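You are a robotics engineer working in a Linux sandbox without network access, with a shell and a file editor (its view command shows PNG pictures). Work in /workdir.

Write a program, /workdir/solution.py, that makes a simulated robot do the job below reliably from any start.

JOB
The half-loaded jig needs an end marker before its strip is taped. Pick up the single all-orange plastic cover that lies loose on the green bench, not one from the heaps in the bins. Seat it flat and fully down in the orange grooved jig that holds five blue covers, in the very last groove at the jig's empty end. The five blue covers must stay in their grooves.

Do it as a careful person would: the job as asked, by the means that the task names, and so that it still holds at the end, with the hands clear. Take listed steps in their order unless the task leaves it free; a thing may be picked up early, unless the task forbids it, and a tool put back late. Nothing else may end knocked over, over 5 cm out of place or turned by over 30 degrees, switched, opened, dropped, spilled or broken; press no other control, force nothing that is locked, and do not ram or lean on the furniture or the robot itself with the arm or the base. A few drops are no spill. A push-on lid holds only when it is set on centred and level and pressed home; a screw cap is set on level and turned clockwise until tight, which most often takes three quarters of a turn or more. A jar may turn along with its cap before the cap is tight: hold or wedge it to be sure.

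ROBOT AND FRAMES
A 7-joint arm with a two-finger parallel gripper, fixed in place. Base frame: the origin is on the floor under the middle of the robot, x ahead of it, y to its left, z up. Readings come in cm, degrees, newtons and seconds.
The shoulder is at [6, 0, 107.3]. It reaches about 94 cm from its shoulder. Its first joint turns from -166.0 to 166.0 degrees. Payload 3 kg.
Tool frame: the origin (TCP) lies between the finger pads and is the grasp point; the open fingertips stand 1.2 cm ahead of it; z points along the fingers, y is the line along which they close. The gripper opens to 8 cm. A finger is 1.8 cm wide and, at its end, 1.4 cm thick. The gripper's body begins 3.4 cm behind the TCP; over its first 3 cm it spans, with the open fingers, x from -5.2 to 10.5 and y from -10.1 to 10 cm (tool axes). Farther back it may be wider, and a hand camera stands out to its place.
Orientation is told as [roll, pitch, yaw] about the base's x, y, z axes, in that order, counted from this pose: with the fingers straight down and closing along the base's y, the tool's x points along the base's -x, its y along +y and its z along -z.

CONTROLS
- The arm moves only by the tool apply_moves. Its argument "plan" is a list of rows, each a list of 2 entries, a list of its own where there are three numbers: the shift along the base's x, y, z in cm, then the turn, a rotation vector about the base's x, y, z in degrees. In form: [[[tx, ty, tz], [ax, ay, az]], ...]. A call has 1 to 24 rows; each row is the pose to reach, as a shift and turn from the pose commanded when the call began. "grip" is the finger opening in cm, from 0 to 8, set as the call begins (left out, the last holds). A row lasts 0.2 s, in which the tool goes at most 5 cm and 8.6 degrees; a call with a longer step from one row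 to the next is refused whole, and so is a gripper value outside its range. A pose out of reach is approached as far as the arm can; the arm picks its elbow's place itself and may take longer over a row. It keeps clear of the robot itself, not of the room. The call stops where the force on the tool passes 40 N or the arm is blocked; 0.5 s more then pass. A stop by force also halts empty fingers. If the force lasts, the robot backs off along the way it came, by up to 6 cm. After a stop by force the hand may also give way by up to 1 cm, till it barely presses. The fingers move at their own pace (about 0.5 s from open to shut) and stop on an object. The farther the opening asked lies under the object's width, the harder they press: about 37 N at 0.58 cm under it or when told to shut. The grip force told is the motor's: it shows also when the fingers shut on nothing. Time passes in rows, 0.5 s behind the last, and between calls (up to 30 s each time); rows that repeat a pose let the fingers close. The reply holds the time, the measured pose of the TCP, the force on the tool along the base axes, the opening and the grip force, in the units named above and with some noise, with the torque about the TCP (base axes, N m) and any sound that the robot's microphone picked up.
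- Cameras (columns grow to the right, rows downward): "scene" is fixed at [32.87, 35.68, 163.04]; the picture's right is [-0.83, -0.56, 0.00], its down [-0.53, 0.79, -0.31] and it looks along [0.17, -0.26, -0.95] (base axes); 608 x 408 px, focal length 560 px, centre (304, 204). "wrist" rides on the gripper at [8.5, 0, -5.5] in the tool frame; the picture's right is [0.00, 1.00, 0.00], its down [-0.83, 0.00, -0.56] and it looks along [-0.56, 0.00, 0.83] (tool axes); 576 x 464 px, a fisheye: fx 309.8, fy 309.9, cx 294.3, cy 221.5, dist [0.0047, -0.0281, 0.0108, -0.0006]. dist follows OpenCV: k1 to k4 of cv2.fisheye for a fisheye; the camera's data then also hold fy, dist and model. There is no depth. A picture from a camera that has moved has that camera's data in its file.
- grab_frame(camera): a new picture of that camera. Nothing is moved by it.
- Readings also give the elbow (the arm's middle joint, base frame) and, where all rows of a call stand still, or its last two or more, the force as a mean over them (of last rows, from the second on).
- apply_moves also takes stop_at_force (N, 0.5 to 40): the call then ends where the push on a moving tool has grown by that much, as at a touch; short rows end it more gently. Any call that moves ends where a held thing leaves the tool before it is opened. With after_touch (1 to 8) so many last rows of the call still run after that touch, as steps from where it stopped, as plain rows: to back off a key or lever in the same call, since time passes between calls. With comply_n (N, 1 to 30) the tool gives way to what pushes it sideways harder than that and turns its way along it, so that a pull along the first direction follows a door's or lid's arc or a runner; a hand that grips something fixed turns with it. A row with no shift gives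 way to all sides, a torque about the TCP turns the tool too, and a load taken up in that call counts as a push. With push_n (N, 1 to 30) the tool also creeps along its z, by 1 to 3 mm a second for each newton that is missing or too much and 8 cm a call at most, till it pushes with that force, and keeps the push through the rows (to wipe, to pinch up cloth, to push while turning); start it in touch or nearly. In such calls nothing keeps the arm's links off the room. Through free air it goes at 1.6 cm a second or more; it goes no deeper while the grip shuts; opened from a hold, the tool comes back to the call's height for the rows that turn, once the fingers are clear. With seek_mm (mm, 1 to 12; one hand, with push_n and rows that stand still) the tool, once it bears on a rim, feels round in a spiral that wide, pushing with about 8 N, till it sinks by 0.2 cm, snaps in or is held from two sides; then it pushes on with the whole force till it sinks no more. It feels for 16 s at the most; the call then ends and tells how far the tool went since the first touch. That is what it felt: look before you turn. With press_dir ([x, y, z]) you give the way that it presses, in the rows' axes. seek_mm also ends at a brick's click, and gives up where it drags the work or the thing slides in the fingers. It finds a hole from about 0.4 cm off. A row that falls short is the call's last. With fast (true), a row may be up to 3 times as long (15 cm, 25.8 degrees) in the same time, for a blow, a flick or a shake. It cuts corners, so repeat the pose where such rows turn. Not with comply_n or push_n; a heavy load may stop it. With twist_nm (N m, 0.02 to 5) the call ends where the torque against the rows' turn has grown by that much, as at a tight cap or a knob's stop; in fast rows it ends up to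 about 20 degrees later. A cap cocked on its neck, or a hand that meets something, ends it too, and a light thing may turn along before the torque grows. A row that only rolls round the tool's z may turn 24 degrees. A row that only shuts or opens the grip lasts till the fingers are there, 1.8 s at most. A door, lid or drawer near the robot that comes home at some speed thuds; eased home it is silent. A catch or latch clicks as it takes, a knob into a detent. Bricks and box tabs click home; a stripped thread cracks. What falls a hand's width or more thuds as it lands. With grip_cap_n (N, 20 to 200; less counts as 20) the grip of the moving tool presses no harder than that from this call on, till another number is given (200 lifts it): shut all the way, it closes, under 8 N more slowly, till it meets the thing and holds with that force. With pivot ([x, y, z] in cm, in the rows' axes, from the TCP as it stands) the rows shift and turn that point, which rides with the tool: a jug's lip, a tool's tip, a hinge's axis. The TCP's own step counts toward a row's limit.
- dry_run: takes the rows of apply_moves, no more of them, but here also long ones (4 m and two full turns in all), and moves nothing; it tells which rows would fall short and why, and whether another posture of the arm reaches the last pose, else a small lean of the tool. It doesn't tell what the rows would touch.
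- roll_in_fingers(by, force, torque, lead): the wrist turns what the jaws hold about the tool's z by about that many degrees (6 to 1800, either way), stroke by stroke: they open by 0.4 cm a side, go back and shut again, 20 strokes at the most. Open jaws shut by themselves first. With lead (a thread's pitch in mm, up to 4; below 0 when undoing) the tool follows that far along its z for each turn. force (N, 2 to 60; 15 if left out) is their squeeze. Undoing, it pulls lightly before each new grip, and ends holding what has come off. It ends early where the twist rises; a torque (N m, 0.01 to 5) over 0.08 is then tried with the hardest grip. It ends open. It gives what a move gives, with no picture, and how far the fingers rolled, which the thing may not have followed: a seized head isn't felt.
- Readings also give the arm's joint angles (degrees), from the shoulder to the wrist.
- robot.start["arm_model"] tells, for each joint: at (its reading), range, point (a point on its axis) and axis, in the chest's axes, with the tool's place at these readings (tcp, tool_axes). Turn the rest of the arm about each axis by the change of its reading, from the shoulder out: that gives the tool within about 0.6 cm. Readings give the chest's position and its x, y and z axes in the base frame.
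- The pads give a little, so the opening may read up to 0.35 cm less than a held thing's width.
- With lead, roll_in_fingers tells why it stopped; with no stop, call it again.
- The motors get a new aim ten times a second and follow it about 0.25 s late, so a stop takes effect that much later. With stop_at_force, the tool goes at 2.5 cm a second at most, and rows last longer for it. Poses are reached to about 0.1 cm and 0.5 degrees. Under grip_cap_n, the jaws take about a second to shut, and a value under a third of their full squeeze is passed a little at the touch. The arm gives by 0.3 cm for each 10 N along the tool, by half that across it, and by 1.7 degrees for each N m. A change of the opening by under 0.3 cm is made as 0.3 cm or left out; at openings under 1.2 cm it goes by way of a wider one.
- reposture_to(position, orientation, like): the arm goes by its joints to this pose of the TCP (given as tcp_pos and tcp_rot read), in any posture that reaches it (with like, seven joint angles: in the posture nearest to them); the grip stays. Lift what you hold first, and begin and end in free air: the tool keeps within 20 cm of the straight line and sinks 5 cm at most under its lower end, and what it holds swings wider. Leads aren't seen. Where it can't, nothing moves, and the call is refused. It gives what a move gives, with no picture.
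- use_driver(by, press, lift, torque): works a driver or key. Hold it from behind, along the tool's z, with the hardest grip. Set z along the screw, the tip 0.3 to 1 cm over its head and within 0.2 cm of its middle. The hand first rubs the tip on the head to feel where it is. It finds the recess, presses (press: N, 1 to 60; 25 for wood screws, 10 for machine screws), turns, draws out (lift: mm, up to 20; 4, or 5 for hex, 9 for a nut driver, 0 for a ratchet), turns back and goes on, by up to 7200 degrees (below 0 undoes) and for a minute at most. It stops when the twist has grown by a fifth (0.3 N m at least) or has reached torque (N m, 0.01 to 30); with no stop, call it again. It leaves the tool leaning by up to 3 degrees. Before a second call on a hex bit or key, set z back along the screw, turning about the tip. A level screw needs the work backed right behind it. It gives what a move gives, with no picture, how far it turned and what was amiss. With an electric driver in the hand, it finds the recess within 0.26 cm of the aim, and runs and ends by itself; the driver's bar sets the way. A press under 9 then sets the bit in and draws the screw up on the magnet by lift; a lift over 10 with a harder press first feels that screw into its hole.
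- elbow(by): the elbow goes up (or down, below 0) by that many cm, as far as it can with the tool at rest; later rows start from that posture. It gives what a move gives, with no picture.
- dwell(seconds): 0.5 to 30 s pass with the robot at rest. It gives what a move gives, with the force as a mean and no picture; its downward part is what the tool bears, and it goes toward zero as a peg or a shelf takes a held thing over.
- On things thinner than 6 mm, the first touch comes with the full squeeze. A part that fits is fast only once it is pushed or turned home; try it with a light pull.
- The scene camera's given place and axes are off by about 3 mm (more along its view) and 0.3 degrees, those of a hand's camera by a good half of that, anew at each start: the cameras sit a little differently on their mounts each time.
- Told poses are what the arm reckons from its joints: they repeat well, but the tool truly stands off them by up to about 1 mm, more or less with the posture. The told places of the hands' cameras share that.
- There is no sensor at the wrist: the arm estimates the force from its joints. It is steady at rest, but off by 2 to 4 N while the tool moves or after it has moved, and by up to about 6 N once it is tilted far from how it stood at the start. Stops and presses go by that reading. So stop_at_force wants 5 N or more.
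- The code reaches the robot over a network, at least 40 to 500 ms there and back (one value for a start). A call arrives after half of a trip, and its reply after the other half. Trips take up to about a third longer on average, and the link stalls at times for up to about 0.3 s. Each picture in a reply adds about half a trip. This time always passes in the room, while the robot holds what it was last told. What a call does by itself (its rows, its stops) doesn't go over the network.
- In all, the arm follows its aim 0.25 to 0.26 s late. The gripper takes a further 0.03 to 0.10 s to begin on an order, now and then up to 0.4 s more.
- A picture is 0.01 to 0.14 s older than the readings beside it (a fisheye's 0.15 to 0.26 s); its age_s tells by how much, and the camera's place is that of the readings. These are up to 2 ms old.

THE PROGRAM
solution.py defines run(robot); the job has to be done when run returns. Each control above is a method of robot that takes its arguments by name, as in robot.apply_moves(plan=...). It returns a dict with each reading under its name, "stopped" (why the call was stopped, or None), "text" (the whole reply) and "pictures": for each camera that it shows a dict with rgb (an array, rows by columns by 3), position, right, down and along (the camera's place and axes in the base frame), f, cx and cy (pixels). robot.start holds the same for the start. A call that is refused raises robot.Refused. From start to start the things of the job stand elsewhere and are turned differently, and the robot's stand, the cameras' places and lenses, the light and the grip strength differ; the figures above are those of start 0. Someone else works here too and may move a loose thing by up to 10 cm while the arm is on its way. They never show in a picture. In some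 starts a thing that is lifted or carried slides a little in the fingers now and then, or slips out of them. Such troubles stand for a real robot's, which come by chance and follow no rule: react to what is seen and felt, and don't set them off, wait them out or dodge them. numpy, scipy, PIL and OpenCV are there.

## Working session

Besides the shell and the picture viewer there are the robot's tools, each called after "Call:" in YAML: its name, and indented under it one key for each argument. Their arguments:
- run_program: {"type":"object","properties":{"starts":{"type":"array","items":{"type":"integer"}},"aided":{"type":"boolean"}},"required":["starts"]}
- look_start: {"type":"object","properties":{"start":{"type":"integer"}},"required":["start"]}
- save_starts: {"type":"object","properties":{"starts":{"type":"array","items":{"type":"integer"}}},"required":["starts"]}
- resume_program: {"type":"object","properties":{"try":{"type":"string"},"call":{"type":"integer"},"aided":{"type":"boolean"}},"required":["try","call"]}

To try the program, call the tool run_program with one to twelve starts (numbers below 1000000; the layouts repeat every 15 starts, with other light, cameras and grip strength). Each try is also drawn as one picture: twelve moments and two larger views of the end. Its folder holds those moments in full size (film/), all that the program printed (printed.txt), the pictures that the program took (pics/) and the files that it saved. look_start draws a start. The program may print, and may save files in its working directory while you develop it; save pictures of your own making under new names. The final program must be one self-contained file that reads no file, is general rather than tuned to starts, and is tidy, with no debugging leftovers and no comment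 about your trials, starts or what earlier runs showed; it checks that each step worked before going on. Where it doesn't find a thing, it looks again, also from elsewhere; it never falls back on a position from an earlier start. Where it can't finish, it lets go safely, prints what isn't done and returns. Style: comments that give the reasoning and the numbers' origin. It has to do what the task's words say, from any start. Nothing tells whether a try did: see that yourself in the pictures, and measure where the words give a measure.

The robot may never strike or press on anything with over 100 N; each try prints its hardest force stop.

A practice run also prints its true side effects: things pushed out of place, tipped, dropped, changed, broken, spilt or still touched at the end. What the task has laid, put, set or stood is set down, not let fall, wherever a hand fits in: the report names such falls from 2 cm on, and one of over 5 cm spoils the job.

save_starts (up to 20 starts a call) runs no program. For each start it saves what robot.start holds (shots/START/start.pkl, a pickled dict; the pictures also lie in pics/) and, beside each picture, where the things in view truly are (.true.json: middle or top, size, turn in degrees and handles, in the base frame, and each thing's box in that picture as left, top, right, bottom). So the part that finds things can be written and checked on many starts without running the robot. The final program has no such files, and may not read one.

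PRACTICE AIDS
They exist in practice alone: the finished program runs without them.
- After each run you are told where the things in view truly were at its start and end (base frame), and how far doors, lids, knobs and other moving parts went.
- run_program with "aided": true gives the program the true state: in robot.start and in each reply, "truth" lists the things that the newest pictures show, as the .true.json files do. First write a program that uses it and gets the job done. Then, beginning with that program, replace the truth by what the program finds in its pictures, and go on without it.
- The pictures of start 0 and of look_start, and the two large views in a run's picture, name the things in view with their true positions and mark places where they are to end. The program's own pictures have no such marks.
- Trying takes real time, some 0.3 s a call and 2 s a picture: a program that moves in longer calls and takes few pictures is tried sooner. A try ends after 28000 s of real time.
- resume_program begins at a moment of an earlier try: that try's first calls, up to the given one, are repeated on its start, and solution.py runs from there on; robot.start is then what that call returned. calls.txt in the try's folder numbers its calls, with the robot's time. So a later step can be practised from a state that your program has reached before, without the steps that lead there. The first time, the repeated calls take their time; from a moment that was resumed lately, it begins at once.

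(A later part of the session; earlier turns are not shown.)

View /workdir/dev/w5008.png

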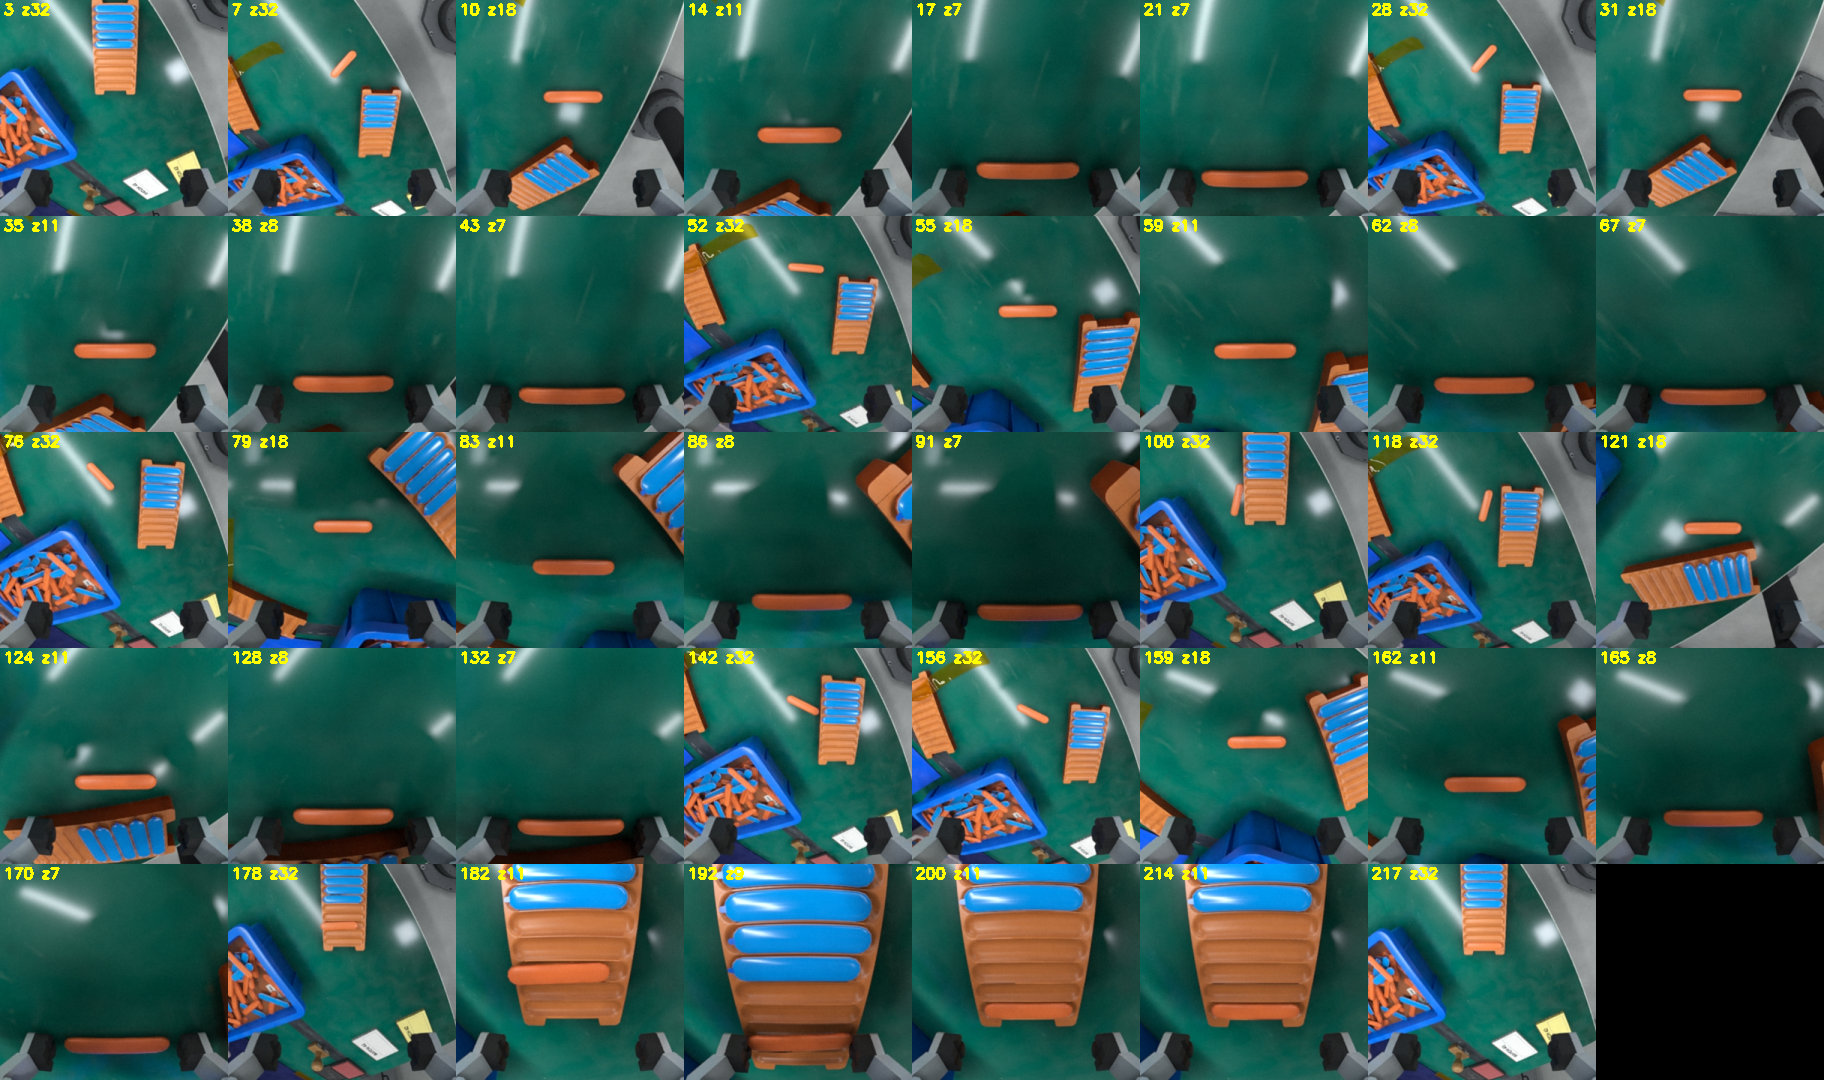

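```bash
cd /workdir/dev; python - <<'E'
import cv2,numpy as np
def cat(names,out):
    ims=[]
    for n in names:
        im=cv2.imread(f'w{n}.png');bar=np.zeros((22,im.shape[1],3),np.uint8);cv2.putText(bar,str(n),(5,17),0,.6,(255,255,255),2);ims+= [bar,im]
    cv2.imwrite(out,np.vstack(ims))
cat([5000,5001,5011],'wa.png');cat([5003,5004],'wb.png');cat([5007,5010],'wc.png')
E
```

```text
(no output)
```

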